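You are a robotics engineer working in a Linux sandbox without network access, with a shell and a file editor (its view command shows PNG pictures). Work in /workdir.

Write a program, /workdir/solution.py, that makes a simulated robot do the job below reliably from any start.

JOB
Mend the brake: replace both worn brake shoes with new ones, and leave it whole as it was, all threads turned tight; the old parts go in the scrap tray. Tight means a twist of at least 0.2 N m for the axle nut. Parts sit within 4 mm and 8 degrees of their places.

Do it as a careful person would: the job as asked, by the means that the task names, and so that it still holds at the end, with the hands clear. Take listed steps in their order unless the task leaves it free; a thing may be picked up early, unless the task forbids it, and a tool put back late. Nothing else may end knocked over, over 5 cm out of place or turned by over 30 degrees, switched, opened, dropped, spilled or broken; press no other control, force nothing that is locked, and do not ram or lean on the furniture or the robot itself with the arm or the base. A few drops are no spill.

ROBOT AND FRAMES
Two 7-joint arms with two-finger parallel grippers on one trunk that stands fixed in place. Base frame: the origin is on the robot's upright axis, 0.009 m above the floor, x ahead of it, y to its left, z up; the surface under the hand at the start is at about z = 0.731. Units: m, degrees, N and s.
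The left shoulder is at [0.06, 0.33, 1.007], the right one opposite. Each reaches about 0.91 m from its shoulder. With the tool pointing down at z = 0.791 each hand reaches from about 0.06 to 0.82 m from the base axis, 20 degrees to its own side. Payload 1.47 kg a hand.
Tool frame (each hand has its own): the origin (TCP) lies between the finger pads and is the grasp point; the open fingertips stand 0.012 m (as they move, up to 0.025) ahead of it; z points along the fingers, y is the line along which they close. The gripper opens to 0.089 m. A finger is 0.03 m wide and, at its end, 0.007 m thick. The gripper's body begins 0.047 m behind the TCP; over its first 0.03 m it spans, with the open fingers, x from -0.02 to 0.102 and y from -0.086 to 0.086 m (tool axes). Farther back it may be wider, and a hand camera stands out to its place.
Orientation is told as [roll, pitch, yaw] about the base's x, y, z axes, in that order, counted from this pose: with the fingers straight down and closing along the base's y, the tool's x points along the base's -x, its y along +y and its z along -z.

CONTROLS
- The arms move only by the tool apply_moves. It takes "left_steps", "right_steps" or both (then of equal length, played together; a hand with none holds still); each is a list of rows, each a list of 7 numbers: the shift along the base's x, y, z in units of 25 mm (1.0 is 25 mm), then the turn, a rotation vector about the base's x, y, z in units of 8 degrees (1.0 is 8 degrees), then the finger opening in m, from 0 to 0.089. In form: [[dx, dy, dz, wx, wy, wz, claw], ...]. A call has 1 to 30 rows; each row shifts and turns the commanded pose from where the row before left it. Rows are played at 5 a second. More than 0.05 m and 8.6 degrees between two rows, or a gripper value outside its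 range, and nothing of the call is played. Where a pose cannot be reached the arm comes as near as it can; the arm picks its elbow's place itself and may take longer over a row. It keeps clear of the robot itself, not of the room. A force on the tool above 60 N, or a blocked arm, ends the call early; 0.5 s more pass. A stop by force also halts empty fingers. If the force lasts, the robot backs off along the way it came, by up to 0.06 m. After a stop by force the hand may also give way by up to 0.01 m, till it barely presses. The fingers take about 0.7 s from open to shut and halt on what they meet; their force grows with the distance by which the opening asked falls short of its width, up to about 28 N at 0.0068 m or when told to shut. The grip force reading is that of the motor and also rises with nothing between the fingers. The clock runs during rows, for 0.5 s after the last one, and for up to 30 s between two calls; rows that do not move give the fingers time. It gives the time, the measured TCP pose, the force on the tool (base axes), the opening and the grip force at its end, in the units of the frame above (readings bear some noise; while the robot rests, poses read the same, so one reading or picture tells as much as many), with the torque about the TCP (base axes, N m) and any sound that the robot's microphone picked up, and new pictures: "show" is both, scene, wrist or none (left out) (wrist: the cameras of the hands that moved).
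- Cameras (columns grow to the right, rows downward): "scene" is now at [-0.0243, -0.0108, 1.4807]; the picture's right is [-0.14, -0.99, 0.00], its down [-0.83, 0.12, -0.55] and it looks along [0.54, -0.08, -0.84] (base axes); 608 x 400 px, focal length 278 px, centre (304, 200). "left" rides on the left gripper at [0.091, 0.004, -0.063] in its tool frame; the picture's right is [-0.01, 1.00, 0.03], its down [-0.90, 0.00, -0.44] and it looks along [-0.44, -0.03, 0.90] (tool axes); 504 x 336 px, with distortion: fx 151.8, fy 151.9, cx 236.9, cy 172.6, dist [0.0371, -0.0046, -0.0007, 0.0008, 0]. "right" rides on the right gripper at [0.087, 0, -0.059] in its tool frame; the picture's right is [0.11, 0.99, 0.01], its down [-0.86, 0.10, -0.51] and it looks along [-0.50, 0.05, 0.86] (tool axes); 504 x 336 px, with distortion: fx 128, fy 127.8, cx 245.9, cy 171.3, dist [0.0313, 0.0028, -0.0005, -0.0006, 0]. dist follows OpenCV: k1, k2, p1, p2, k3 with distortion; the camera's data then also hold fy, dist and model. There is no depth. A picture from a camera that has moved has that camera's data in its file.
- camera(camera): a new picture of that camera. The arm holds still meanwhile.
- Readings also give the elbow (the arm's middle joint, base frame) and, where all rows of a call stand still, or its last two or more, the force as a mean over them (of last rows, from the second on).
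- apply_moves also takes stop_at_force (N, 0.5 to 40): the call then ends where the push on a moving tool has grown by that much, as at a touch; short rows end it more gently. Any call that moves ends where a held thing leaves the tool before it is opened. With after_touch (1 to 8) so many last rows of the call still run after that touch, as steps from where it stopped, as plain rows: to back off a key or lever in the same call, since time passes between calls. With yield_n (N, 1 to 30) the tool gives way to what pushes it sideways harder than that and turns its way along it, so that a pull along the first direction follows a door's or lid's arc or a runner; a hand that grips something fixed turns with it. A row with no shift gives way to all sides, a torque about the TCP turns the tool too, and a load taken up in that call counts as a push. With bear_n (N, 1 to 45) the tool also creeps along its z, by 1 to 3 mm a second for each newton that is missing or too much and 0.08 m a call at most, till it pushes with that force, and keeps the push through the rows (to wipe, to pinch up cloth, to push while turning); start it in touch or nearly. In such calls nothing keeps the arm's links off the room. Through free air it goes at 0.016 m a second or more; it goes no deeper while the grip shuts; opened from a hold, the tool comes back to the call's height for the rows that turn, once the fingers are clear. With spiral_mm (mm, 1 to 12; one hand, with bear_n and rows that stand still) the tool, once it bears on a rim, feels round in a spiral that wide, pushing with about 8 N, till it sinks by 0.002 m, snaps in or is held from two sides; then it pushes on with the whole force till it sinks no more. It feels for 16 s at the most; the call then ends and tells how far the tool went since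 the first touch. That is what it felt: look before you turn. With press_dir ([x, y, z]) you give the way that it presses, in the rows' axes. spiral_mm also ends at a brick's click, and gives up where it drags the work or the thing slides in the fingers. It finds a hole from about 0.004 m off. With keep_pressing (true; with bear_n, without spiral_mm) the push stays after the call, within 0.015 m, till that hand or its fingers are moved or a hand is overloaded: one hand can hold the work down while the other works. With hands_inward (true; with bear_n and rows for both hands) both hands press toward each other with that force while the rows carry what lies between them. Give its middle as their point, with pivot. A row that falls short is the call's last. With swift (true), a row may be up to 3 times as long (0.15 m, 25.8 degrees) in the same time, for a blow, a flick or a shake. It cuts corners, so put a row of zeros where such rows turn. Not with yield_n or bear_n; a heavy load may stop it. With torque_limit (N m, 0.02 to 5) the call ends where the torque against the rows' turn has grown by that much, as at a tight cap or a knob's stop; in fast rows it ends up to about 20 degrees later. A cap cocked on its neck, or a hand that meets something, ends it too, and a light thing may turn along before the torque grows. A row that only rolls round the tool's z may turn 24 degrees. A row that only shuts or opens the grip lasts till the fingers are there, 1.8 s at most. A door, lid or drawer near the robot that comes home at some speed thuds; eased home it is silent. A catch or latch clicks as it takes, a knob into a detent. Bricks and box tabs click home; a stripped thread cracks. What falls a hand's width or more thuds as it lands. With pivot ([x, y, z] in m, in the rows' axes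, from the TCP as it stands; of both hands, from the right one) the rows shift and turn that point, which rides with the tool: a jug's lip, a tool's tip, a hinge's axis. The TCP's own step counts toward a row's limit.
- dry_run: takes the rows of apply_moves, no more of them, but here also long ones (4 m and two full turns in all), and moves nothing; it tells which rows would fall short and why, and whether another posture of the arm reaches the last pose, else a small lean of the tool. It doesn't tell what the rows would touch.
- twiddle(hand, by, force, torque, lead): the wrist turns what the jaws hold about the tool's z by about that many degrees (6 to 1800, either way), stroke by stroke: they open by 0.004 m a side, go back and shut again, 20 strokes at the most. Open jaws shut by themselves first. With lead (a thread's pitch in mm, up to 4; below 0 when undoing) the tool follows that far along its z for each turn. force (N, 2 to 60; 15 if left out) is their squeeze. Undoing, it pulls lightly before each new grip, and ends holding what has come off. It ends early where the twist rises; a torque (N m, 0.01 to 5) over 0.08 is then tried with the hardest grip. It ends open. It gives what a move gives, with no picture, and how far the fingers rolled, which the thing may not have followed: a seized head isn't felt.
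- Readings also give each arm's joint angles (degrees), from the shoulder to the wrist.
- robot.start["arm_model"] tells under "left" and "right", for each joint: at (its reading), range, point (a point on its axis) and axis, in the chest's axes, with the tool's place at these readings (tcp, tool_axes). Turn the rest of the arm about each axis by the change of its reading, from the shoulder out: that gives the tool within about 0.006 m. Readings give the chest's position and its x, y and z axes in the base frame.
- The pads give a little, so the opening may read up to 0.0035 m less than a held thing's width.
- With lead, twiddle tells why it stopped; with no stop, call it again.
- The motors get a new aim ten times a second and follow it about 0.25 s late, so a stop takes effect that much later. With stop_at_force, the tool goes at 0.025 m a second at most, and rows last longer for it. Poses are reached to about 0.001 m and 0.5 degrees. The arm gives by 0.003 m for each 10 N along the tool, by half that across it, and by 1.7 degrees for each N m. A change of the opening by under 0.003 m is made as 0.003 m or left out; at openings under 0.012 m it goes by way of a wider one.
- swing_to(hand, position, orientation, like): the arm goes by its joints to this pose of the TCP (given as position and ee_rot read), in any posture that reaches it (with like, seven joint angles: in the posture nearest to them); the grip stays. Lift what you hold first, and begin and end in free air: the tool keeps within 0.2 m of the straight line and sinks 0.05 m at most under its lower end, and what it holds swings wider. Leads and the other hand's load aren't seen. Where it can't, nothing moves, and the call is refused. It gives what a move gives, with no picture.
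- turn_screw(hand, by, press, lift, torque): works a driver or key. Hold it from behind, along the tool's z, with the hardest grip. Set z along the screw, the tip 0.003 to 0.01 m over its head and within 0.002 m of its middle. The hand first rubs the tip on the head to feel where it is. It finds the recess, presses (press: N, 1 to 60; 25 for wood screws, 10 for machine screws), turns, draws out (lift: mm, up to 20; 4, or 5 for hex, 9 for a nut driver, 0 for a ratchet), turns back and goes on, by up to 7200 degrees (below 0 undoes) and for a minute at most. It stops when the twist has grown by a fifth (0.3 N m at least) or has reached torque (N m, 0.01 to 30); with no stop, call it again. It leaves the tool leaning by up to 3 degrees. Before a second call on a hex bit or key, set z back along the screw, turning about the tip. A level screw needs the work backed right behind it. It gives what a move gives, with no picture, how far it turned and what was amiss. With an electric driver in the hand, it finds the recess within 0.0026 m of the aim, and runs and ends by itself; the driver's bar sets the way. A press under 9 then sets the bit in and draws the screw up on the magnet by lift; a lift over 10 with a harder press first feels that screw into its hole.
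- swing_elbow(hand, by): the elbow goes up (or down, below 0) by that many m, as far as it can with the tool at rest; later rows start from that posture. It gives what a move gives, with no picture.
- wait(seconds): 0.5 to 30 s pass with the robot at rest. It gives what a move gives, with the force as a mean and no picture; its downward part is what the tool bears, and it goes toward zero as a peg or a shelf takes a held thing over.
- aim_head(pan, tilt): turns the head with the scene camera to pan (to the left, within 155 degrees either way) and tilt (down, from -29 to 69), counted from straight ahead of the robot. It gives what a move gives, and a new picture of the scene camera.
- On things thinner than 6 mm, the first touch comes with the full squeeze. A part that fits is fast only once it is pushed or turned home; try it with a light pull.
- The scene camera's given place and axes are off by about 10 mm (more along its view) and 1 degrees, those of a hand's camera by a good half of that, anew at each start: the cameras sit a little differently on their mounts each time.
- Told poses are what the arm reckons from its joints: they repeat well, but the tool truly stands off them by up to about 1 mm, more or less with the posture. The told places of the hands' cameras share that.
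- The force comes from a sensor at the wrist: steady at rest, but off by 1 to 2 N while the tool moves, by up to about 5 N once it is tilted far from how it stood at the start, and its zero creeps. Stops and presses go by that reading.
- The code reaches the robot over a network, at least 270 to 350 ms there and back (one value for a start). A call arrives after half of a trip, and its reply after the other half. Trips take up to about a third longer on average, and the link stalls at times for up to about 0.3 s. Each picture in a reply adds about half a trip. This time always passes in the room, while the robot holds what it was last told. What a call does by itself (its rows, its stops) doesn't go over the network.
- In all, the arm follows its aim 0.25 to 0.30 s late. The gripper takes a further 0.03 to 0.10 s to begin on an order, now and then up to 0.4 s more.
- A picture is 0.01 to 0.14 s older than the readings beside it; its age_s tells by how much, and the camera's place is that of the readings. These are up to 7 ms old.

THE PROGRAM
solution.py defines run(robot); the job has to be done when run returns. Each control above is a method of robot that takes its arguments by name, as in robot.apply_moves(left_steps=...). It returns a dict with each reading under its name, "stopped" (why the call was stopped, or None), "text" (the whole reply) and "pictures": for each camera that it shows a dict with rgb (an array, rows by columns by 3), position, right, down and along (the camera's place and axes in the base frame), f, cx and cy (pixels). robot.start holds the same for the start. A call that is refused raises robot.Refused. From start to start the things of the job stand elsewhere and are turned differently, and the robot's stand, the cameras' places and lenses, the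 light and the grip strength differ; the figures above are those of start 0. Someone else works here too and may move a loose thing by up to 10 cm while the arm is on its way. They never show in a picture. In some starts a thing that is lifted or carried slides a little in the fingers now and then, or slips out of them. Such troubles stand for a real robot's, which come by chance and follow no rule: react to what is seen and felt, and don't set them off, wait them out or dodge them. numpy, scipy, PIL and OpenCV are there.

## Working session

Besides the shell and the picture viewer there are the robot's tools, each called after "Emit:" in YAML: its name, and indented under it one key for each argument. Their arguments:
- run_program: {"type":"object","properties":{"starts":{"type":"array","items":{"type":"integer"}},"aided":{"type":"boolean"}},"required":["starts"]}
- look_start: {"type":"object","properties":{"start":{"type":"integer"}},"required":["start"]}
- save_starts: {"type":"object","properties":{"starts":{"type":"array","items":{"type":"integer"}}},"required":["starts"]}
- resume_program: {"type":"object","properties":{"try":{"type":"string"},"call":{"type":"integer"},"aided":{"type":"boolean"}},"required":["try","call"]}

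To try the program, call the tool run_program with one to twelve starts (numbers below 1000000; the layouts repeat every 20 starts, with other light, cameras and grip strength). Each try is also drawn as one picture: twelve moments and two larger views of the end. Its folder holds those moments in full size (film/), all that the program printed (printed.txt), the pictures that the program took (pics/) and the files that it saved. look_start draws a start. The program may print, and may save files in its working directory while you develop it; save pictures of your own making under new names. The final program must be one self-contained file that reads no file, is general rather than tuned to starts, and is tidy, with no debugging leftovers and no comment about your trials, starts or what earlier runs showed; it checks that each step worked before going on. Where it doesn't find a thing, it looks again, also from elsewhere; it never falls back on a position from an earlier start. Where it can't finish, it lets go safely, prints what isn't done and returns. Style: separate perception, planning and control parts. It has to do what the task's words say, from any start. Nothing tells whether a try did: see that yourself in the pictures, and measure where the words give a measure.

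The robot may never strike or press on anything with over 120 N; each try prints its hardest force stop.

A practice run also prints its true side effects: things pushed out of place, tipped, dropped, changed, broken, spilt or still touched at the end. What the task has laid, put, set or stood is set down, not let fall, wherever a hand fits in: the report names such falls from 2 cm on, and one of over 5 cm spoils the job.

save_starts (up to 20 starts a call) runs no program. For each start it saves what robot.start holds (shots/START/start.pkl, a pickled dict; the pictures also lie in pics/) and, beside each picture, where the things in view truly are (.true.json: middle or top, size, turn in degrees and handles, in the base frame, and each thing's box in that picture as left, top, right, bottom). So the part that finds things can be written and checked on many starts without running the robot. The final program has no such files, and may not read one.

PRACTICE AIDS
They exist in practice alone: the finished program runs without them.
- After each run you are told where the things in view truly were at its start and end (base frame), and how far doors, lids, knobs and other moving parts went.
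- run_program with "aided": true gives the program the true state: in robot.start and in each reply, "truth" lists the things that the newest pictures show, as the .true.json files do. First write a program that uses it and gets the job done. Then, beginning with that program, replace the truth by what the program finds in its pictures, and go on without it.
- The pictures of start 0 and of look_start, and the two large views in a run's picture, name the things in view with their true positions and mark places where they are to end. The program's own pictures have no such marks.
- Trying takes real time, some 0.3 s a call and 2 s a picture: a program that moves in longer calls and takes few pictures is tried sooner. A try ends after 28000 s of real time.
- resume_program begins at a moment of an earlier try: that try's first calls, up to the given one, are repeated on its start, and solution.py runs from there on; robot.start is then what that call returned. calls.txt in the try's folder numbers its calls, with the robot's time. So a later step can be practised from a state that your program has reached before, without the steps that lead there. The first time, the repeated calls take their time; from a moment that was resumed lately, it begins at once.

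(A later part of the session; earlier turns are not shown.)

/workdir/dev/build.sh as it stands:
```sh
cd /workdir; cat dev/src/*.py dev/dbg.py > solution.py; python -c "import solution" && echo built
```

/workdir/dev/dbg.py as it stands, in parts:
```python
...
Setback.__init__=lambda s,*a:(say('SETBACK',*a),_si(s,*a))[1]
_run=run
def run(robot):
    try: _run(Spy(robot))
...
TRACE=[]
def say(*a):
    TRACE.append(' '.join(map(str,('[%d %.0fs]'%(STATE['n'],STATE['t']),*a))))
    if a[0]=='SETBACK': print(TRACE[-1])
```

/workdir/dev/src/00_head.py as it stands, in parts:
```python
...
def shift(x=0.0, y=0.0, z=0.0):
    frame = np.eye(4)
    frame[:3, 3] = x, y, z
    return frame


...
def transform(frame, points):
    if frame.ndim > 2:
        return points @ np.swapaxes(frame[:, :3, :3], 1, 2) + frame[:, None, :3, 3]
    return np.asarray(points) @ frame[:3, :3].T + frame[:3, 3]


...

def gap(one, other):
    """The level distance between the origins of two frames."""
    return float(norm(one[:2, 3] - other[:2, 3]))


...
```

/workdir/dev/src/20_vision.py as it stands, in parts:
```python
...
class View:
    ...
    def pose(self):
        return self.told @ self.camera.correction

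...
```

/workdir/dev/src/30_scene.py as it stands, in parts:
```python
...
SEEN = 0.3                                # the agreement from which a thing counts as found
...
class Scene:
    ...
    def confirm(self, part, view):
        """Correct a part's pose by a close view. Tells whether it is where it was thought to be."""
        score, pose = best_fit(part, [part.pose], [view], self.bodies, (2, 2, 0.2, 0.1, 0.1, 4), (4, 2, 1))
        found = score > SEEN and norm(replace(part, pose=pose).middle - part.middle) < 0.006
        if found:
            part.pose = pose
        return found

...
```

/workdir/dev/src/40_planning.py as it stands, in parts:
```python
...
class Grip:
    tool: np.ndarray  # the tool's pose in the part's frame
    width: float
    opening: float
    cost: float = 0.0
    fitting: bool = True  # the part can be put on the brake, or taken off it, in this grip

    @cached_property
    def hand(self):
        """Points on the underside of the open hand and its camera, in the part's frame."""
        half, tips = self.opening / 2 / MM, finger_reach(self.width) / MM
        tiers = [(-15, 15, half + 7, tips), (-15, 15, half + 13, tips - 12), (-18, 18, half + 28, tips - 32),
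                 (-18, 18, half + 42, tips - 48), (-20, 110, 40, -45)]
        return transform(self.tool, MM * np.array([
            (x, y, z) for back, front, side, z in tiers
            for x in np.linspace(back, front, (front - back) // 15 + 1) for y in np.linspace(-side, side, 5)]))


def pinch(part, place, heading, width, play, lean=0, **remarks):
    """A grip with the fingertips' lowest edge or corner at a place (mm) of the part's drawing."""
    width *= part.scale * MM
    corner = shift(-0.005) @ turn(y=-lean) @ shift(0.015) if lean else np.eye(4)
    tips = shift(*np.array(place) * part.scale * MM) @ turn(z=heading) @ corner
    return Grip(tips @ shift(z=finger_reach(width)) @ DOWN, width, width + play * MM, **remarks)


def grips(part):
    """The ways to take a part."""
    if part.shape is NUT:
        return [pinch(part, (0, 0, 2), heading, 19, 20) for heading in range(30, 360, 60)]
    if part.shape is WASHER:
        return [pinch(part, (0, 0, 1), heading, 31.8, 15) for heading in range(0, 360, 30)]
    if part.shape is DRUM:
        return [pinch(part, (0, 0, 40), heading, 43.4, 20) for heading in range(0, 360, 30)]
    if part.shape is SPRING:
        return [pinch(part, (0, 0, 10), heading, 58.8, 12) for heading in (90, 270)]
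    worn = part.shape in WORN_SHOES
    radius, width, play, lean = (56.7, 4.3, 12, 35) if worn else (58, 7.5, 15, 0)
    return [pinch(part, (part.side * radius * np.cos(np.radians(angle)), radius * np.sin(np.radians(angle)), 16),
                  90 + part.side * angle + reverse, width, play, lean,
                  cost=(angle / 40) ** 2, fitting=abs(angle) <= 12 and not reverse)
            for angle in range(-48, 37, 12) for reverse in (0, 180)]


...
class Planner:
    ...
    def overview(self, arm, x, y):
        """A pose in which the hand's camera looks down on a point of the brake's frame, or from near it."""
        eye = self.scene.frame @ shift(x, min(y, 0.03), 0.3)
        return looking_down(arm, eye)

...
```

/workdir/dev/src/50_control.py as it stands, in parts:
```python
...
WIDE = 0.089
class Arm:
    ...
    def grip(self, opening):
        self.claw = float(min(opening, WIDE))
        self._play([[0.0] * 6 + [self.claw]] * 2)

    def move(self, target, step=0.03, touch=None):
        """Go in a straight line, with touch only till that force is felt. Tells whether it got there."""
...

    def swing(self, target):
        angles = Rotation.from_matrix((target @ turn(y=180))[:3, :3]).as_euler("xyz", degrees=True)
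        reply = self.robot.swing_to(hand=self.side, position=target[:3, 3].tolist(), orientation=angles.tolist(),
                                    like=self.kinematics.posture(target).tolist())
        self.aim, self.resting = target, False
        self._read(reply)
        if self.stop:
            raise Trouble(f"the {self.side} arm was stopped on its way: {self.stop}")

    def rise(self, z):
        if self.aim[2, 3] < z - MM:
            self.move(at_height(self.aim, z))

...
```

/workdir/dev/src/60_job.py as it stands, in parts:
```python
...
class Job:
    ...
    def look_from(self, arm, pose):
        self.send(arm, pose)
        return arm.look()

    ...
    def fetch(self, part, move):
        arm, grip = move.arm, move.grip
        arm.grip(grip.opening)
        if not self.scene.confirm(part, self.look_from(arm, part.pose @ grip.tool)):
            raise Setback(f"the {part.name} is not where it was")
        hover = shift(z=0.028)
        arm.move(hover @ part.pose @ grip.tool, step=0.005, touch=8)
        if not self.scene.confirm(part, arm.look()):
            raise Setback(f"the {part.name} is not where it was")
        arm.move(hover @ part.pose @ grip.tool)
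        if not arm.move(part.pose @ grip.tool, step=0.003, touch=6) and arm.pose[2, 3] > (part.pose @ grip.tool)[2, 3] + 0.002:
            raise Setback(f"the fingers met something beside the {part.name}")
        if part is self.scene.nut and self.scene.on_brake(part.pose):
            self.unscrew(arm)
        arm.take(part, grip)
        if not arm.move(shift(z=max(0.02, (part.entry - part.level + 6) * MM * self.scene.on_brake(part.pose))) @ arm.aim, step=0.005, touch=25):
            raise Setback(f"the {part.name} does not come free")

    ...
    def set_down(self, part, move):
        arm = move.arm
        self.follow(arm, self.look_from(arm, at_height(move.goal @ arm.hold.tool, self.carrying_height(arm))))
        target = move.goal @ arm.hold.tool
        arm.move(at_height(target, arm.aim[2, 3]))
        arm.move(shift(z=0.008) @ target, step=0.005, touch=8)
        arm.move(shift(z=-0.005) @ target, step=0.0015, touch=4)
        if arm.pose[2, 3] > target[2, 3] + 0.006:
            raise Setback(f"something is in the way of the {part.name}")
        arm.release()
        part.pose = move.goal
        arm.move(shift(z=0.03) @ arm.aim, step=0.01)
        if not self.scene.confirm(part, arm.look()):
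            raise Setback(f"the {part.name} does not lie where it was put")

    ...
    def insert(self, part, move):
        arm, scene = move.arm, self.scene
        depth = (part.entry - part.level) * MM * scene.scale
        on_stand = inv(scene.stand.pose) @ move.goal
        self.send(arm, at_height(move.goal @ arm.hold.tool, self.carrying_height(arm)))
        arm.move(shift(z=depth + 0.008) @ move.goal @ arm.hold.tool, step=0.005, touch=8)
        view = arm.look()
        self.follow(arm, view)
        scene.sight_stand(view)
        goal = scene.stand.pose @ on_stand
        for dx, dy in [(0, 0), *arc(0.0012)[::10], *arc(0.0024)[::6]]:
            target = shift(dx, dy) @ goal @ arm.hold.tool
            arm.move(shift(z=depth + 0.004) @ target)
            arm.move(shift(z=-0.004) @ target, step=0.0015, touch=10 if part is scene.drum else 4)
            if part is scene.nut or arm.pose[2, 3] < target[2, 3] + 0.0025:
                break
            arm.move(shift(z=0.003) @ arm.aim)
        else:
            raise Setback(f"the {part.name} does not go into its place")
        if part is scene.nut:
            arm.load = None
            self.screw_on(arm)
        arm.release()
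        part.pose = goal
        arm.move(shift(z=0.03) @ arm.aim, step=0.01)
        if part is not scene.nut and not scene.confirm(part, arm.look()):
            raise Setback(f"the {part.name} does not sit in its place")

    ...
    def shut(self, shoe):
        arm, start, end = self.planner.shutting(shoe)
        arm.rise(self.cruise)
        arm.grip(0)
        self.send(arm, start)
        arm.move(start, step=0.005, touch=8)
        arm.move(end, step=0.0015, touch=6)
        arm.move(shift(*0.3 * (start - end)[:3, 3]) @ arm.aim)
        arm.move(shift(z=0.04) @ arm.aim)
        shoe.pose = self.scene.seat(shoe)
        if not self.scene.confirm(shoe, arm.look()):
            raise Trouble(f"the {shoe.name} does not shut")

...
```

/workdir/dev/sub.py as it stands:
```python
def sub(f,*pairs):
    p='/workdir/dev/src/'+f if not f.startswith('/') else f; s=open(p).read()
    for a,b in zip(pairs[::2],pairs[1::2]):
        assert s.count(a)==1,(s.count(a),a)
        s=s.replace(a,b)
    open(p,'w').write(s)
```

View /workdir/dev/m.png

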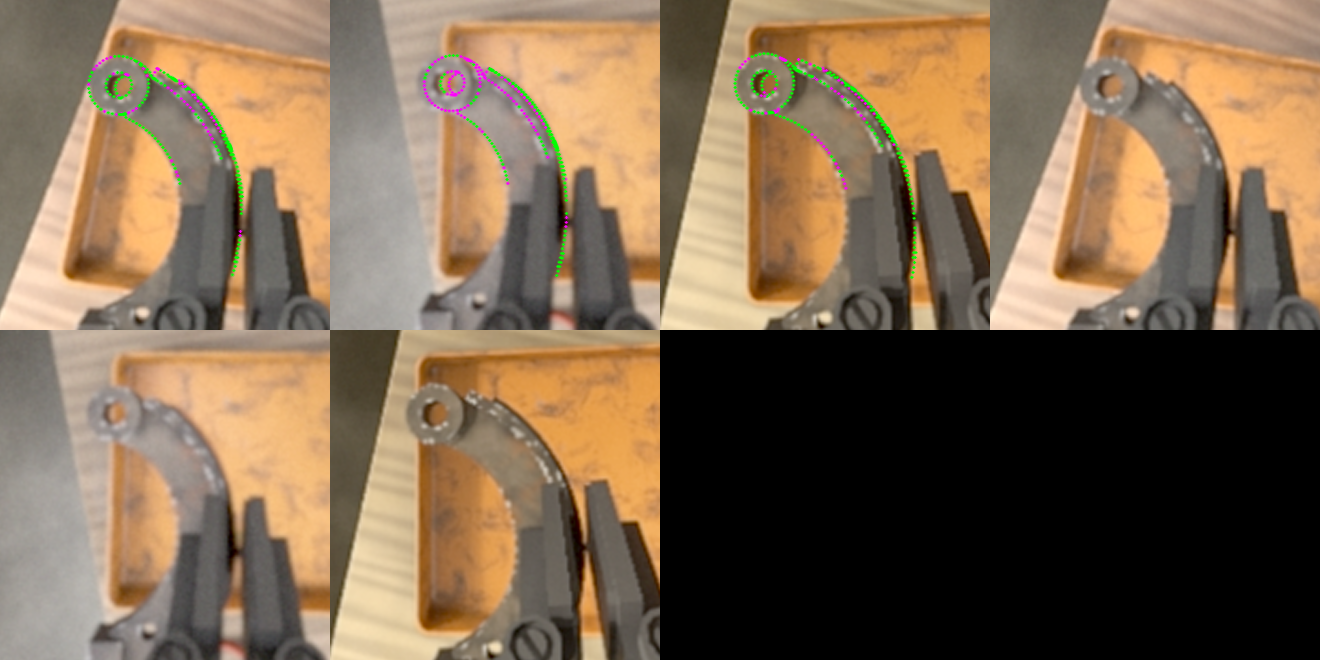

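```bash
cd /workdir/dev && python - <<'EOF'
from sub import sub
sub('40_planning.py',
"""    fitting: bool = True  # the part can be put on the brake, or taken off it, in this grip
""","""    fitting: bool = True  # the part can be put on the brake, or taken off it, in this grip
    sink: float = 0.0     # the open fingers feel this much deeper for what the part lies on
""",
"[pinch(part, (0, 0, 1), heading, 31.8, 15) for","[pinch(part, (0, 0, 0), heading, 31.8, 7, sink=0.004) for")
sub('50_control.py',
"""    def swing(self, target):""","""    def feel(self, target, touch, step=0.005):
        \"\"\"Go toward a pose till something is met twice at the same place. Tells how far the pose still is.\"\"\"
        met = None
        while not self.move(target, step, touch) and (met is None or distance(met, self.pose) > 0.0015):
            met = self.pose
        return distance(self.aim, target)

    def swing(self, target):""")
sub('00_head.py','''def gap(one, other):
    """The level distance between the origins of two frames."""
    return float(norm(one[:2, 3] - other[:2, 3]))''','''def distance(one, other):
    return float(norm(one[:3, 3] - other[:3, 3]))''')
sub('30_scene.py',"found = score > SEEN and","found = score > 0.7 * SEEN and","(4, 2, 1))\n        return score > SEEN","(4, 2, 1))\n        return score > 0.7 * SEEN")
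sub('60_job.py',
"arm.move(hover @ part.pose @ grip.tool, step=0.005, touch=8)","arm.feel(hover @ part.pose @ grip.tool, 8)",
"if not arm.move(part.pose @ grip.tool, step=0.003, touch=6) and arm.pose[2, 3] > (part.pose @ grip.tool)[2, 3] + 0.002:",
"if arm.feel(shift(z=-grip.sink) @ part.pose @ grip.tool, 3.5, 0.002) > grip.sink + 0.002:",
"""        arm.move(shift(z=0.008) @ target, step=0.005, touch=8)
        arm.move(shift(z=-0.005) @ target, step=0.0015, touch=4)""","""        arm.feel(shift(z=0.008) @ target, 8)
        arm.feel(shift(z=-0.005) @ target, 4, 0.0015)""",
"arm.move(shift(z=depth + 0.008) @ move.goal @ arm.hold.tool, step=0.005, touch=8)","arm.feel(shift(z=depth + 0.008) @ move.goal @ arm.hold.tool, 8)",
"arm.move(shift(z=-0.004) @ target, step=0.0015, touch=10 if part is scene.drum else 4)","arm.feel(shift(z=-0.004) @ target, 10 if part is scene.drum else 4, 0.0015)",
"arm.move(start, step=0.005, touch=8)","arm.feel(start, 8)",
"arm.move(end, step=0.0015, touch=6)","arm.feel(end, 6, 0.0015)")
sub('/workdir/dev/dbg.py',"_run=run\n","""_wd=Job.withdraw
def _w(s):
    if STATE.get('setback') and s.scene:
        arm=[a for a in s.arms if not a.resting][0]; x,y,_=transform(inv(s.scene.frame),arm.pose[:3,3])
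        if not arm.load:
            arm.rise(s.cruise); arm.grip(WIDE)
            for dx,dy in((0,0),(.1,0),(0,-.1),(-.1,0)): s.look_from(arm,s.planner.overview(arm,x+dx,y+dy))
    _wd(s)
Job.withdraw=_w
_run=run
""","    if a[0]=='SETBACK': print(TRACE[-1])","    if a[0]=='SETBACK': print(TRACE[-1]); STATE['setback']=1")
EOF
bash build.sh
```

```text
built
```

Emit:
run_program:
  starts: [2,3,4,5,6,9,10,11,13,14,15,16]
  aided: true

```text
start 2: the program ran to its end; ended at 589 s after 193 calls; force stops 0; side effects: none; picture: runs/021_start2/film.png
truly, at the start (base frame, m): new brake shoe middle [0.482, -0.306, 0.752], turned -54.0 degrees; new brake shoe middle [0.454, -0.206, 0.752], turned -88.0 degrees; ribbed alloy drum middle [0.433, -0.068, 0.805], turned -90.0 degrees; axle washer middle [0.433, -0.068, 0.838], turned -90.0 degrees; axle nut middle [0.433, -0.068, 0.848], turned -51.0 degrees; scrap top [0.424, 0.139, 0.744], turned -98.0 degrees; scrap tray middle [0.424, 0.139, 0.754], turned -98.0 degrees; cylinder barrel middle [0.285, -0.468, 0.78], turned -78.0 degrees; brake leaflet middle [0.69, -0.141, 0.864], turned -100.0 degrees; cylinder head middle [0.54, -0.471, 0.762], turned -67.0 degrees; dowel pin middle [0.347, -0.565, 0.764], turned -90.0 degrees; head washer middle [0.297, -0.565, 0.772], turned -90.0 degrees
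truly, at the end (base frame, m): new brake shoe middle [0.429, -0.363, 0.752], turned -53.0 degrees; new brake shoe middle [0.454, -0.206, 0.752], turned -88.0 degrees; horseshoe return spring middle [0.275, 0.213, 0.744], turned -90.0 degrees; ribbed alloy drum middle [0.312, -0.287, 0.771], turned -90.0 degrees; axle washer middle [0.283, -0.017, 0.743], turned -90.0 degrees; axle nut middle [0.323, -0.128, 0.745], turned -52.0 degrees; worn brake shoe middle [0.419, 0.087, 0.756], turned 73.0 degrees; worn brake shoe middle [0.43, 0.187, 0.756], turned 90.0 degrees; scrap top [0.424, 0.139, 0.744], turned -98.0 degrees; cylinder barrel middle [0.285, -0.468, 0.78], turned -78.0 degrees; head washer middle [0.297, -0.565, 0.772], turned -90.0 degrees; head washer middle [0.297, -0.613, 0.772], turned -90.0 degrees; head washer middle [0.297, -0.661, 0.772], turned -90.0 degrees; spark plug middle [0.347, -0.661, 0.783], turned -90.0 degrees; cylinder head middle [0.54, -0.471, 0.762], turned -67.0 degrees; reed valve middle [0.347, -0.757, 0.762], turned -90.0 degrees
[182 572s] SETBACK the new right shoe is not where it was
Stopped: the new right shoe is not where it was. Not done: fit the right shoe; fit the left shoe; fit the spring; fit the drum; fit the washer; fit and tighten the nut.

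start 3: the program ran to its end; ended at 1077 s after 362 calls; force stops 0; side effects: none; picture: runs/021_start3/film.png
truly, at the start (base frame, m): new brake shoe middle [0.406, -0.155, 0.759], turned -119.0 degrees; new brake shoe middle [0.471, -0.047, 0.759], turned -71.0 degrees; ribbed alloy drum middle [0.546, 0.099, 0.812], turned -89.0 degrees; axle washer middle [0.546, 0.099, 0.845], turned -89.0 degrees; axle nut middle [0.546, 0.099, 0.854], turned 44.0 degrees; scrap top [0.52, 0.311, 0.751], turned -100.0 degrees; cylinder barrel middle [0.446, -0.278, 0.788], turned -64.0 degrees; scrap tray middle [0.52, 0.311, 0.761], turned -100.0 degrees; cylinder head middle [0.613, -0.223, 0.769], turned -74.0 degrees; head washer middle [0.414, -0.4, 0.779], turned -89.0 degrees; head washer middle [0.415, -0.448, 0.779], turned -89.0 degrees
truly, at the end (base frame, m): ribbed alloy drum middle [0.546, 0.099, 0.812], turned -89.0 degrees; axle washer middle [0.546, 0.099, 0.845], turned -89.0 degrees; axle nut middle [0.546, 0.099, 0.852], turned 89.0 degrees; worn brake shoe middle [0.529, 0.357, 0.763], turned -102.0 degrees; worn brake shoe middle [0.521, 0.257, 0.763], turned 76.0 degrees; scrap top [0.52, 0.311, 0.751], turned -100.0 degrees; head washer middle [0.415, -0.496, 0.779], turned -89.0 degrees; head washer middle [0.415, -0.448, 0.779], turned -89.0 degrees; head washer middle [0.414, -0.4, 0.779], turned -89.0 degrees; spark plug middle [0.465, -0.495, 0.79], turned -89.0 degrees; dowel pin middle [0.465, -0.447, 0.771], turned -89.0 degrees; dowel pin middle [0.464, -0.399, 0.771], turned -89.0 degrees; reed valve middle [0.466, -0.591, 0.769], turned -89.0 degrees; cylinder barrel middle [0.446, -0.278, 0.788],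 turned -64.0 degrees; scrap tray middle [0.52, 0.311, 0.761], turned -100.0 degrees
The brake has its new shoes and is closed tight; the worn shoes lie in the scrap tray.

start 4: the program ran to its end; ended at 779 s after 314 calls; force stops 0; side effects: bk shoe1 is still touched; picture: runs/021_start4/film.png
truly, at the start (base frame, m): new brake shoe middle [0.457, -0.208, 0.752], turned 76.0 degrees; new brake shoe middle [0.603, -0.104, 0.752], turned -65.0 degrees; ribbed alloy drum middle [0.576, 0.042, 0.807], turned -94.0 degrees; axle washer middle [0.576, 0.042, 0.84], turned -94.0 degrees; axle nut middle [0.576, 0.042, 0.852], turned -80.0 degrees; scrap top [0.587, 0.241, 0.745], turned -91.0 degrees; cylinder barrel middle [0.454, -0.335, 0.783], turned -94.0 degrees; head washer middle [0.406, -0.444, 0.772], turned -94.0 degrees; dowel pin middle [0.456, -0.448, 0.765], turned -94.0 degrees; scrap tray middle [0.587, 0.241, 0.756], turned -91.0 degrees; cylinder head middle [0.652, -0.319, 0.763], turned -135.0 degrees; head washer middle [0.403, -0.492, 0.772], turned -94.0 degrees; dowel pin middle [0.452, -0.496, 0.765], turned -94.0 degrees; head washer middle [0.399, -0.54, 0.772], turned -94.0 degrees; spark plug middle [0.449, -0.544, 0.783], turned -94.0 degrees
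truly, at the end (base frame, m): new brake shoe middle [0.573, 0.011, 0.786], turned -94.0 degrees; new brake shoe middle [0.59, 0.086, 0.797], turned 67.0 degrees; horseshoe return spring middle [0.428, 0.233, 0.745], turned -94.0 degrees; ribbed alloy drum middle [0.419, -0.057, 0.772], turned -94.0 degrees; axle washer middle [0.434, 0.153, 0.743], turned -94.0 degrees; axle nut middle [0.427, 0.083, 0.746], turned -79.0 degrees; worn brake shoe middle [0.587, 0.29, 0.757], turned -96.0 degrees; worn brake shoe middle [0.587, 0.188, 0.757], turned 81.0 degrees; scrap top [0.587, 0.241, 0.745], turned -91.0 degrees; scrap tray middle [0.587, 0.241, 0.756], turned -91.0 degrees; brake leaflet middle [0.865, 0.107, 0.864], turned -110.0 degrees; head washer middle [0.403, -0.492, 0.772], turned -94.0 degrees; head washer middle [0.399, -0.54, 0.772], turned -94.0 degrees; head washer middle [0.406, -0.444, 0.772], turned -94.0 degrees; spark plug middle [0.449, -0.544, 0.783], turned -94.0 degrees; dowel pin middle [0.452, -0.496, 0.765], turned -94.0 degrees
[314 778s] SETBACK the new left shoe does not go into its place
Stopped: the new left shoe does not go into its place. Not done: fit the left shoe; fit the spring; fit the drum; fit the washer; fit and tighten the nut.

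start 5: the program ran to its end; ended at 1057 s after 337 calls; force stops 0; side effects: none; picture: runs/021_start5/film.png
truly, at the start (base frame, m): new brake shoe middle [0.481, -0.27, 0.745], turned 139.0 degrees; new brake shoe middle [0.462, -0.156, 0.745], turned -95.0 degrees; ribbed alloy drum middle [0.48, -0.046, 0.796], turned -99.0 degrees; axle washer middle [0.48, -0.046, 0.827], turned -99.0 degrees; axle nut middle [0.48, -0.046, 0.836], turned -124.0 degrees; scrap top [0.498, 0.154, 0.737], turned -107.0 degrees; cylinder barrel middle [0.358, -0.43, 0.772], turned -64.0 degrees; scrap tray middle [0.498, 0.154, 0.747], turned -107.0 degrees; cylinder head middle [0.502, -0.444, 0.756], turned -85.0 degrees; dowel pin middle [0.321, -0.524, 0.758], turned -99.0 degrees; head washer middle [0.271, -0.517, 0.765], turned -99.0 degrees
truly, at the end (base frame, m): ribbed alloy drum middle [0.48, -0.045, 0.796], turned -99.0 degrees; axle washer middle [0.48, -0.046, 0.827], turned -98.0 degrees; axle nut middle [0.48, -0.046, 0.835], turned 155.0 degrees; worn brake shoe middle [0.48, 0.106, 0.749], turned -115.0 degrees; worn brake shoe middle [0.52, 0.197, 0.749], turned 66.0 degrees; scrap top [0.498, 0.154, 0.737], turned -107.0 degrees; head washer middle [0.271, -0.517, 0.765], turned -99.0 degrees; cylinder barrel middle [0.358, -0.43, 0.772], turned -64.0 degrees; head washer middle [0.264, -0.564, 0.765], turned -99.0 degrees; spark plug middle [0.306, -0.619, 0.776], turned -99.0 degrees; head washer middle [0.257, -0.612, 0.765], turned -99.0 degrees; cylinder head middle [0.502, -0.444, 0.756], turned -85.0 degrees; reed valve middle [0.292, -0.714, 0.756], turned -99.0 degrees
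The brake has its new shoes and is closed tight; the worn shoes lie in the scrap tray.

start 6: the program ran to its end; ended at 342 s after 97 calls; force stops 1, the hardest at 60 N; side effects: bk washer on the floor; picture: runs/021_start6/film.png
truly, at the start (base frame, m): new brake shoe middle [0.547, -0.081, 0.761], turned 25.0 degrees; new brake shoe middle [0.429, 0.016, 0.761], turned -70.0 degrees; ribbed alloy drum middle [0.498, 0.147, 0.814], turned -79.0 degrees; axle washer middle [0.498, 0.147, 0.846], turned -79.0 degrees; axle nut middle [0.498, 0.147, 0.856], turned 37.0 degrees; scrap top [0.468, 0.346, 0.753], turned -94.0 degrees; scrap tray middle [0.468, 0.346, 0.763], turned -94.0 degrees; cylinder barrel middle [0.472, -0.208, 0.788], turned -62.0 degrees; head washer middle [0.462, -0.367, 0.781], turned -79.0 degrees
truly, at the end (base frame, m): new brake shoe middle [0.547, -0.081, 0.761], turned 25.0 degrees; new brake shoe middle [0.429, 0.016, 0.761], turned -70.0 degrees; ribbed alloy drum middle [0.499, 0.147, 0.814], turned -54.0 degrees; axle nut middle [0.552, 0.035, 0.755], turned 37.0 degrees; scrap top [0.468, 0.346, 0.753], turned -94.0 degrees; head washer middle [0.481, -0.461, 0.781], turned -79.0 degrees; head washer middle [0.472, -0.414, 0.781], turned -79.0 degrees; head washer middle [0.462, -0.367, 0.781], turned -79.0 degrees; spark plug middle [0.53, -0.451, 0.792], turned -79.0 degrees; dowel pin middle [0.521, -0.404, 0.773], turned -79.0 degrees; scrap tray middle [0.468, 0.346, 0.763], turned -94.0 degrees; reed valve middle [0.549, -0.545, 0.771], turned -79.0 degrees
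[86 324s] SETBACK the washer slipped out of the fingers
Stopped: the washer slipped out of the fingers. Not done: take off the washer; take off the drum; take off the spring; scrap the right shoe; scrap the left shoe; fit the right shoe; fit the left shoe; fit the spring; fit the drum; fit the washer; fit and tighten the nut.

start 9: the program ran to its end; ended at 791 s after 312 calls; force stops 0; side effects: none; picture: runs/021_start9/film.png
truly, at the start (base frame, m): new brake shoe middle [0.532, -0.266, 0.748], turned 76.0 degrees; new brake shoe middle [0.31, -0.119, 0.748], turned -65.0 degrees; ribbed alloy drum middle [0.401, -0.002, 0.8], turned -91.0 degrees; axle washer middle [0.401, -0.002, 0.833], turned -91.0 degrees; axle nut middle [0.401, -0.002, 0.842], turned 44.0 degrees; scrap top [0.396, 0.218, 0.741], turned -91.0 degrees; scrap tray middle [0.396, 0.218, 0.75], turned -91.0 degrees; brake leaflet middle [0.683, 0.045, 0.864], turned -81.0 degrees; cylinder barrel middle [0.275, -0.378, 0.777], turned -71.0 degrees
truly, at the end (base frame, m): ribbed alloy drum middle [0.402, -0.002, 0.8], turned -90.0 degrees; axle washer middle [0.401, -0.001, 0.833], turned -91.0 degrees; axle nut middle [0.498, -0.076, 0.742], turned 45.0 degrees; worn brake shoe middle [0.392, 0.165, 0.752], turned -92.0 degrees; worn brake shoe middle [0.394, 0.263, 0.752], turned 90.0 degrees; scrap top [0.396, 0.218, 0.741], turned -91.0 degrees; head washer middle [0.26, -0.497, 0.769], turned -91.0 degrees; head washer middle [0.259, -0.545, 0.769], turned -91.0 degrees; cylinder barrel middle [0.275, -0.378, 0.777], turned -71.0 degrees; spark plug middle [0.309, -0.594, 0.78], turned -91.0 degrees; head washer middle [0.259, -0.593, 0.769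], turned -91.0 degrees; reed valve middle [0.308, -0.69, 0.759], turned -91.0 degrees; cylinder head middle [0.512, -0.424, 0.759], turned -66.0 degrees
[301 773s] SETBACK the axle nut is not where it was
Stopped: the axle nut is not where it was. Not done: fit and tighten the nut.

start 10: the program ran to its end; ended at 1097 s after 377 calls; force stops 0; side effects: none; picture: runs/021_start10/film.png
truly, at the start (base frame, m): new brake shoe middle [0.676, -0.208, 0.742], turned 10.0 degrees; new brake shoe middle [0.585, -0.107, 0.742], turned -64.0 degrees; ribbed alloy drum middle [0.609, 0.016, 0.796], turned -75.0 degrees; axle washer middle [0.609, 0.016, 0.829], turned -75.0 degrees; axle nut middle [0.609, 0.016, 0.84], turned -84.0 degrees; scrap top [0.568, 0.218, 0.735], turned -73.0 degrees; scrap tray middle [0.568, 0.218, 0.745], turned -73.0 degrees; cylinder barrel middle [0.581, -0.359, 0.77], turned -108.0 degrees
truly, at the end (base frame, m): ribbed alloy drum middle [0.609, 0.016, 0.796], turned -76.0 degrees; axle washer middle [0.609, 0.016, 0.829], turned -75.0 degrees; axle nut middle [0.609, 0.016, 0.837], turned 148.0 degrees; worn brake shoe middle [0.553, 0.265, 0.747], turned -76.0 degrees; worn brake shoe middle [0.583, 0.167, 0.747], turned 105.0 degrees; scrap top [0.568, 0.218, 0.735], turned -73.0 degrees
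The brake has its new shoes and is closed tight; the worn shoes lie in the scrap tray.

start 11: the program ran to its end; ended at 1052 s after 337 calls; force stops 0; side effects: none; picture: runs/021_start11/film.png
truly, at the start (base frame, m): new brake shoe middle [0.514, -0.4, 0.761], turned 108.0 degrees; new brake shoe middle [0.441, -0.276, 0.761], turned -74.0 degrees; ribbed alloy drum middle [0.512, -0.137, 0.815], turned -102.0 degrees; axle washer middle [0.512, -0.137, 0.848], turned -102.0 degrees; axle nut middle [0.512, -0.137, 0.858], turned -146.0 degrees; scrap top [0.567, 0.062, 0.753], turned -103.0 degrees; cylinder barrel middle [0.309, -0.497, 0.788], turned -117.0 degrees; cylinder head middle [0.535, -0.517, 0.771], turned -55.0 degrees; dowel pin middle [0.326, -0.606, 0.773], turned -102.0 degrees; head washer middle [0.277, -0.596, 0.78], turned -102.0 degrees; scrap tray middle [0.567, 0.062, 0.763], turned -103.0 degrees; dowel pin middle [0.316, -0.653, 0.773], turned -102.0 degrees; head washer middle [0.267, -0.643, 0.78], turned -102.0 degrees; spark plug middle [0.306, -0.7, 0.792], turned -102.0 degrees
truly, at the end (base frame, m): ribbed alloy drum middle [0.512, -0.137, 0.815], turned -102.0 degrees; axle washer middle [0.512, -0.137, 0.848], turned -103.0 degrees; axle nut middle [0.512, -0.137, 0.856], turned 150.0 degrees; worn brake shoe middle [0.576, 0.112, 0.765], turned -104.0 degrees; worn brake shoe middle [0.553, 0.011, 0.765], turned 79.0 degrees; scrap top [0.567, 0.062, 0.753], turned -103.0 degrees; cylinder barrel middle [0.309, -0.497, 0.788], turned -117.0 degrees; head washer middle [0.277, -0.596, 0.78], turned -102.0 degrees; head washer middle [0.267, -0.643, 0.78], turned -102.0 degrees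; head washer middle [0.257, -0.69, 0.78], turned -102.0 degrees; spark plug middle [0.306, -0.7, 0.792], turned -102.0 degrees; cylinder head middle [0.535, -0.517, 0.771], turned -55.0 degrees; reed valve middle [0.287, -0.794, 0.771], turned -102.0 degrees
The brake has its new shoes and is closed tight; the worn shoes lie in the scrap tray.

start 13: the program ran to its end; ended at 508 s after 165 calls; force stops 0; side effects: bk worn1 is still touched; picture: runs/021_start13/film.png
truly, at the start (base frame, m): new brake shoe middle [0.438, -0.237, 0.754], turned 64.0 degrees; new brake shoe middle [0.605, -0.101, 0.754], turned -75.0 degrees; ribbed alloy drum middle [0.538, -0.002, 0.805], turned -82.0 degrees; axle washer middle [0.538, -0.002, 0.836], turned -82.0 degrees; axle nut middle [0.538, -0.002, 0.845], turned -98.0 degrees; scrap top [0.517, 0.199, 0.746], turned -73.0 degrees; scrap tray middle [0.517, 0.199, 0.756], turned -73.0 degrees; cylinder barrel middle [0.529, -0.363, 0.785], turned -112.0 degrees
truly, at the end (base frame, m): new brake shoe middle [0.438, -0.237, 0.754], turned 64.0 degrees; new brake shoe middle [0.605, -0.101, 0.754], turned -75.0 degrees; horseshoe return spring middle [0.371, 0.116, 0.747], turned -82.0 degrees; ribbed alloy drum middle [0.611, -0.233, 0.772], turned -82.0 degrees; axle washer middle [0.41, 0.041, 0.745], turned -82.0 degrees; axle nut middle [0.436, -0.078, 0.748], turned -99.0 degrees; worn brake shoe middle [0.501, 0.247, 0.758], turned -69.0 degrees; worn brake shoe middle [0.532, 0.026, 0.879], turned 97.0 degrees; scrap top [0.517, 0.199, 0.747], turned -73.0 degrees; scrap tray middle [0.517, 0.199, 0.756], turned -73.0 degrees; brake leaflet middle [0.82, 0.049, 0.865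], turned -86.0 degrees; head washer middle [0.472, -0.513, 0.774], turned -82.0 degrees; head washer middle [0.478, -0.561, 0.774], turned -82.0 degrees; head washer middle [0.485, -0.608, 0.774], turned -82.0 degrees; dowel pin middle [0.521, -0.506, 0.767], turned -82.0 degrees; dowel pin middle [0.528, -0.554, 0.767], turned -82.0 degrees
Stopped: it found no way there; nothing moved. Not done: scrap the left shoe; fit the right shoe; fit the left shoe; fit the spring; fit the drum; fit the washer; fit and tighten the nut.

start 14: the program ran to its end; ended at 1093 s after 347 calls; force stops 0; side effects: none; picture: runs/021_start14/film.png
truly, at the start (base frame, m): new brake shoe middle [0.48, -0.248, 0.754], turned -90.0 degrees; new brake shoe middle [0.425, -0.14, 0.754], turned -68.0 degrees; ribbed alloy drum middle [0.452, 0.007, 0.809], turned -89.0 degrees; axle washer middle [0.452, 0.007, 0.842], turned -89.0 degrees; axle nut middle [0.452, 0.007, 0.852], turned -3.0 degrees; scrap top [0.441, 0.219, 0.746], turned -92.0 degrees; scrap tray middle [0.441, 0.219, 0.756], turned -92.0 degrees; cylinder barrel middle [0.328, -0.385, 0.782], turned -85.0 degrees
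truly, at the end (base frame, m): ribbed alloy drum middle [0.452, 0.007, 0.809], turned -89.0 degrees; axle washer middle [0.452, 0.008, 0.842], turned -98.0 degrees; axle nut middle [0.452, 0.007, 0.85], turned -7.0 degrees; worn brake shoe middle [0.44, 0.266, 0.758], turned -91.0 degrees; worn brake shoe middle [0.439, 0.166, 0.758], turned 87.0 degrees; scrap top [0.441, 0.219, 0.746], turned -92.0 degrees; head washer middle [0.323, -0.492, 0.774], turned -89.0 degrees; head washer middle [0.324, -0.54, 0.774], turned -89.0 degrees; cylinder barrel middle [0.328, -0.385, 0.782], turned -85.0 degrees; head washer middle [0.325, -0.588, 0.774], turned -89.0 degrees; spark plug middle [0.375, -0.588, 0.785], turned -89.0 degrees; reed valve middle [0.377, -0.684, 0.764], turned -89.0 degrees; cylinder head middle [0.484, -0.404, 0.764], turned -104.0 degrees
The brake has its new shoes and is closed tight; the worn shoes lie in the scrap tray.

start 15: the program ran to its end; ended at 498 s after 194 calls; force stops 0; side effects: none; picture: runs/021_start15/film.png
truly, at the start (base frame, m): new brake shoe middle [0.643, -0.228, 0.757], turned -69.0 degrees; new brake shoe middle [0.593, -0.114, 0.757], turned -72.0 degrees; ribbed alloy drum middle [0.581, 0.011, 0.811], turned -79.0 degrees; axle washer middle [0.581, 0.011, 0.845], turned -79.0 degrees; axle nut middle [0.581, 0.011, 0.855], turned -137.0 degrees; scrap top [0.537, 0.211, 0.749], turned -80.0 degrees; scrap tray middle [0.537, 0.211, 0.758], turned -80.0 degrees; cylinder barrel middle [0.554, -0.34, 0.786], turned -38.0 degrees
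truly, at the end (base frame, m): new brake shoe middle [0.704, -0.207, 0.757], turned -70.0 degrees; new brake shoe middle [0.593, -0.114, 0.757], turned -72.0 degrees; horseshoe return spring middle [0.395, 0.127, 0.75], turned -79.0 degrees; ribbed alloy drum middle [0.467, -0.195, 0.776], turned -79.0 degrees; axle washer middle [0.426, 0.02, 0.748], turned -79.0 degrees; axle nut middle [0.473, -0.072, 0.751], turned 43.0 degrees; worn brake shoe middle [0.527, 0.258, 0.761], turned -81.0 degrees; worn brake shoe middle [0.545, 0.157, 0.761], turned 100.0 degrees; scrap top [0.537, 0.211, 0.749], turned -80.0 degrees; head washer middle [0.548, -0.55, 0.777], turned -79.0 degrees; head washer middle [0.557, -0.598, 0.777], turned -79.0 degrees; cylinder barrel middle [0.554, -0.34, 0.786], turned -38.0 degrees
[182 480s] SETBACK the new right shoe is not where it was
Stopped: the new right shoe is not where it was. Not done: fit the right shoe; fit the left shoe; fit the spring; fit the drum; fit the washer; fit and tighten the nut.

start 16: the program ran to its end; ended at 493 s after 164 calls; force stops 0; side effects: bk worn1 is still touched; picture: runs/021_start16/film.png
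truly, at the start (base frame, m): new brake shoe middle [0.589, -0.192, 0.759], turned 100.0 degrees; new brake shoe middle [0.631, -0.068, 0.759], turned -67.0 degrees; ribbed alloy drum middle [0.559, 0.043, 0.81], turned -75.0 degrees; axle washer middle [0.559, 0.043, 0.842], turned -75.0 degrees; axle nut middle [0.559, 0.043, 0.851], turned -53.0 degrees; scrap top [0.511, 0.245, 0.752], turned -72.0 degrees; scrap tray middle [0.511, 0.245, 0.763], turned -72.0 degrees
truly, at the end (base frame, m): new brake shoe middle [0.589, -0.192, 0.759], turned 100.0 degrees; new brake shoe middle [0.631, -0.068, 0.759], turned -67.0 degrees; horseshoe return spring middle [0.374, 0.13, 0.752], turned -75.0 degrees; ribbed alloy drum middle [0.453, -0.107, 0.777], turned -77.0 degrees; axle washer middle [0.394, 0.001, 0.75], turned -75.0 degrees; axle nut middle [0.421, 0.061, 0.753], turned 127.0 degrees; worn brake shoe middle [0.521, 0.207, 0.763], turned -78.0 degrees; worn brake shoe middle [0.55, 0.071, 0.884], turned 102.0 degrees; scrap top [0.511, 0.245, 0.752], turned -72.0 degrees; scrap tray middle [0.511, 0.245, 0.763], turned -72.0 degrees; brake leaflet middle [0.837, 0.1, 0.877], turned -84.0 degrees; head washer middle [0.553, -0.472, 0.779], turned -75.0 degrees; head washer middle [0.565, -0.518, 0.779], turned -75.0 degrees; head washer middle [0.577, -0.565, 0.779], turned -75.0 degrees; cylinder barrel middle [0.552, -0.332, 0.789], turned -93.0 degrees
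Stopped: it found no way there; nothing moved. Not done: scrap the left shoe; fit the right shoe; fit the left shoe; fit the spring; fit the drum; fit the washer; fit and tighten the nut.
```

```bash
cd /workdir && for s in 6 9 13 16; do echo "--- $s"; tail -9 runs/021_start$s/trace.txt | cut -c1-190; done; echo --- 4; grep -n "new left" -A3 runs/021_start4/trace.txt | head -30 | cut -c1-190; tail -5 runs/021_start4/trace.txt| cut -c1-190; for s in 2 15; do tail -3 runs/021_start$s/trace.txt| cut -c1-190; done
```

```text
--- 6
[66 287s]    apply_moves l STOP stopped in row 4 (left h [552.2  35.  776.6] [0.3, 0.4, 0.2] 0.0179 
[69 290s] confirm axle nut True ag 0.66 moved [ 0.9 -0.4 -0. ] [-0.   0.  -0.5] err [ 0.3  0.2 -0.5] yaw -24/37.0 tilt 0
[69 290s] parking == drum right cost 1.9  [322.6 164.2 812.3]
[69 290s] parking == washer right cost 0.3  [435.1 -99.1 774.7]
[77 306s] confirm washer True ag 0.44 moved [-0.2 -0.7 -0. ] [0. 0. 0.] err [ 0.9 -0.   0.1] yaw -79/-79.0 tilt 0
[79 309s] confirm washer True ag 0.45 moved [-0.1 -0.   0. ] [ 0. -0.  0.] err [ 0.8 -0.1  0.1] yaw -79/-79.0 tilt 0
[81 315s]    apply_moves r STOP stopped in row 17 (right [499.6 146.9 867.7] [-0.1, -0.2, 0.2] 0.038 
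[86 324s]    swing_to r STOP stopped (right hand): th [481.1  19.8 918.4] [0.0, -0.4, 0.0] 0.0 
[86 324s] SETBACK the washer slipped out of the fingers
--- 9
[285 748s]    apply_moves l STOP stopped in row 2 (left h [263.5  50.5 761.5] [-0.6, 0.2, 0.5] 0.0371 
[291 757s] follow washer True ag 0.45 moved [-1.1 -0.9  0.3] [-0.5  0.1  0. ] err [-0.4  0.4 -1. ] yaw -91/-91.0 tilt 0
[291 757s] sight_stand ag 0.41 [-0.6 -0.2 -0. ]
[293 763s]    apply_moves l STOP stopped in row 18 (left  [402.2  -0.9 855.3] [-0.6, 0.7, 0.5] 0.0299 
[294 765s]    apply_moves l STOP stopped in row 3 (left h [402.2  -0.8 855.2] [-0.8, 0.8, 0.9] 0.0299 
[297 768s] confirm washer True ag 0.43 moved [ 0.5  0.2 -0. ] [ 0. -0. -0.] err [ 0.5 -0.1  0.2] yaw -91/-91.0 tilt 0
[297 768s] fitting == axle nut left cost 0.0  [401.   -1.2 863.3]
[301 773s] confirm axle nut False ag 0.10 moved [0. 0. 0.] [0. 0. 0.] err [-57.5 -46.4   0.5] yaw -77/45.0 tilt 0
[301 773s] SETBACK the axle nut is not where it was
--- 13
[136 453s] confirm worn right shoe True ag 0.41 moved [ 0.4 -0.7  0. ] [0. 0. 1.] err [1.4 0.7 0.4] yaw -81/-82.0 tilt 0
[138 457s] confirm worn right shoe True ag 0.42 moved [0.1 0.2 0. ] [ 0.   0.  -0.1] err [1.5 0.9 0.4] yaw -81/-82.0 tilt 0
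[146 472s] follow worn right shoe True ag 0.46 moved [-0.7 -1.4 -0.4] [2.1 0.2 2.8] err [ 1.4  0.6 -0.8] yaw -64/-66.0 tilt 1
[149 483s]    apply_moves l STOP stopped in row 9 (left h [505.6 222.5 790.5] [0.0, 1.4, 1.2] 0.0065 
[150 484s]    apply_moves l STOP stopped in row 3 (left h [505.1 222.6 790.5] [-0.3, 1.2, 1.4] 0.0065 
[153 487s] confirm worn right shoe True ag 0.46 moved [-0.9  1.9 -0. ] [ 0.  -0.  -0.6] err [ 1.1  0.5 -0.5] yaw -68/-69.0 tilt 0
[153 487s] scrapping == worn left shoe left cost 0.5  [545.5 140.  790.7]
[157 493s] confirm worn left shoe True ag 0.48 moved [ 0.6 -0.   0. ] [-0.  0. -1.] err [ 1.6 -0.6  0.4] yaw -83/98.0 tilt 180
[159 497s] confirm worn left shoe True ag 0.53 moved [-0.3  0.2 -0. ] [-0.   0.   0.5] err [ 1.4 -0.5  0.4] yaw -83/98.0 tilt 180
--- 16
[136 436s] confirm worn right shoe True ag 0.38 moved [ 0.9 -0.4  0. ] [0.  0.  1.7] err [0.9 1.2 0.2] yaw -74/-75.0 tilt 0
[138 441s] confirm worn right shoe True ag 0.43 moved [ 0.2 -0.2 -0. ] [0.  0.  0.1] err [1.2 1.  0.2] yaw -74/-75.0 tilt 0
[145 454s] follow worn right shoe True ag 0.52 moved [-0.8 -0.5  0.3] [ 1.9 -0.7  3.8] err [ 1.7 -0.6 -1.1] yaw -72/-74.0 tilt 1
[148 465s]    apply_moves l STOP stopped in row 9 (left h [522.4 181.  795.5] [-0.1, 0.6, 0.6] 0.0067 
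[149 467s]    apply_moves l STOP stopped in row 4 (left h [521.4 181.7 795.5] [-0.1, 0.5, 1.1] 0.0067 
[152 470s] confirm worn right shoe True ag 0.47 moved [-1.2  1.8 -0. ] [-0.   0.  -0.3] err [ 1.4  0.4 -0.8] yaw -76/-78.0 tilt 0
[152 470s] scrapping == worn left shoe left cost 0.4  [510.3 271.9 795.4]
[156 476s] confirm worn left shoe True ag 0.48 moved [0.9 0.3 0. ] [-0.   0.  -1.8] err [ 1.7 -0.2  0.2] yaw -78/105.0 tilt 180
[158 482s] confirm worn left shoe True ag 0.52 moved [-0.1  0.   0. ] [-0.   0.   0.7] err [ 1.6 -0.2  0.2] yaw -77/105.0 tilt 180
--- 4
61:[201 551s] fitting == new left shoe right cost 1.0 STOPOVER [ 548.2 -124.8  782.3]
62:[210 568s] confirm new left shoe True ag 0.54 moved [0.1 0.4 0. ] [0.  0.  0.3] err [-0.4 -0.8  0.8] yaw 114/-65.0 tilt 180
63:[212 574s] confirm new left shoe True ag 0.58 moved [ 0.3 -0.3  0. ] [ 0.   0.  -0.4] err [-0.  -1.2  0.8] yaw 114/-65.0 tilt 180
64:[219 589s] follow new left shoe True ag 0.50 moved [-0.8  0.3  0.9] [ 0.6 -0.7 -1.2] err [-1.   1.7  0.9] yaw -7/174.0 tilt 180
65-[222 599s]    apply_moves r STOP stopped in row 9 (right  [ 550.4 -124.6  781.6] [0.1, -0.6, -0.1] 0.0085 
66-[223 601s]    apply_moves r STOP stopped in row 4 (right  [ 549.9 -125.1  781.8] [0.2, -0.6, 1.1] 0.0085 
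67:[226 604s] confirm new left shoe True ag 0.55 moved [ 0.2  0.2 -0. ] [ 0.  -0.  -0.1] err [-0.8  1.7  0.6] yaw -6/175.0 tilt 180
68:[226 604s] fitting == new left shoe left cost 0.0  [595.4 109.9 816.1]
69:[234 622s] confirm new left shoe True ag 0.57 moved [ 0.1 -0.2  0. ] [-0.  -0.   0.5] err [-0.7  1.4  0.6] yaw -6/175.0 tilt 180
70:[236 627s] confirm new left shoe True ag 0.68 moved [-0.1 -0.3 -0. ] [-0.  -0.   0.3] err [-0.7  1.1  0.5] yaw -5/175.0 tilt 180
71:[244 645s] follow new left shoe True ag 0.27 moved [-2.2 -0.3  0.2] [3.1 2.1 2.7] err [-2.  -3.8  6.8] yaw -108/70.0 tilt 169
72-[244 645s] sight_stand ag 0.48 [ 0.2  0.2 -0.1]
73-[246 650s]    apply_moves l STOP stopped in row 10 (left  [596.9 112.6 826.1] [0.0, -0.1, -0.3] 0.0085 
74-[247 652s]    apply_moves l STOP stopped in row 3 (left h [597.9 112.4 826. ] [-0.9, 0.1, 0.2] 0.0085 
--
109:[314 778s] SETBACK the new left shoe does not go into its place
[308 768s]    apply_moves l STOP stopped in row 14 (left  [598.5 111.4 821.1] [-0.1, -0.1, 0.6] 0.0087 
[309 770s]    apply_moves l STOP stopped in row 3 (left h [597.7 110.7 821.1] [-0.1, -0.3, 1.0] 0.0087 
[312 776s]    apply_moves l STOP stopped in row 15 (left  [601.  111.8 821.2] [0.1, 0.0, 0.8] 0.0087 
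[313 777s]    apply_moves l STOP stopped in row 4 (left h [600.5 112.  821.1] [0.0, 0.1, 0.5] 0.0087 
[314 778s] SETBACK the new left shoe does not go into its place
[180 567s] confirm new right shoe True ag 0.53 moved [-0.4 -0.6  0. ] [ 0.   0.  -0.6] err [ 1.7 -0.4 -0. ] yaw -54/-54.0 tilt 0
[182 572s] confirm new right shoe False ag 0.09 moved [0. 0. 0.] [0. 0. 0.] err [54.7 56.6 -0. ] yaw -54/-53.0 tilt 0
[182 572s] SETBACK the new right shoe is not where it was
[180 474s] confirm new right shoe True ag 0.52 moved [ 0.2 -0.7  0. ] [ 0.   0.  -0.3] err [ 0.9 -0.7  0.7] yaw -69/-69.0 tilt 0
[182 480s] confirm new right shoe False ag 0.06 moved [0. 0. 0.] [0. 0. 0.] err [-60.1 -21.7   0.7] yaw -69/-70.0 tilt 0
[182 480s] SETBACK the new right shoe is not where it was
```

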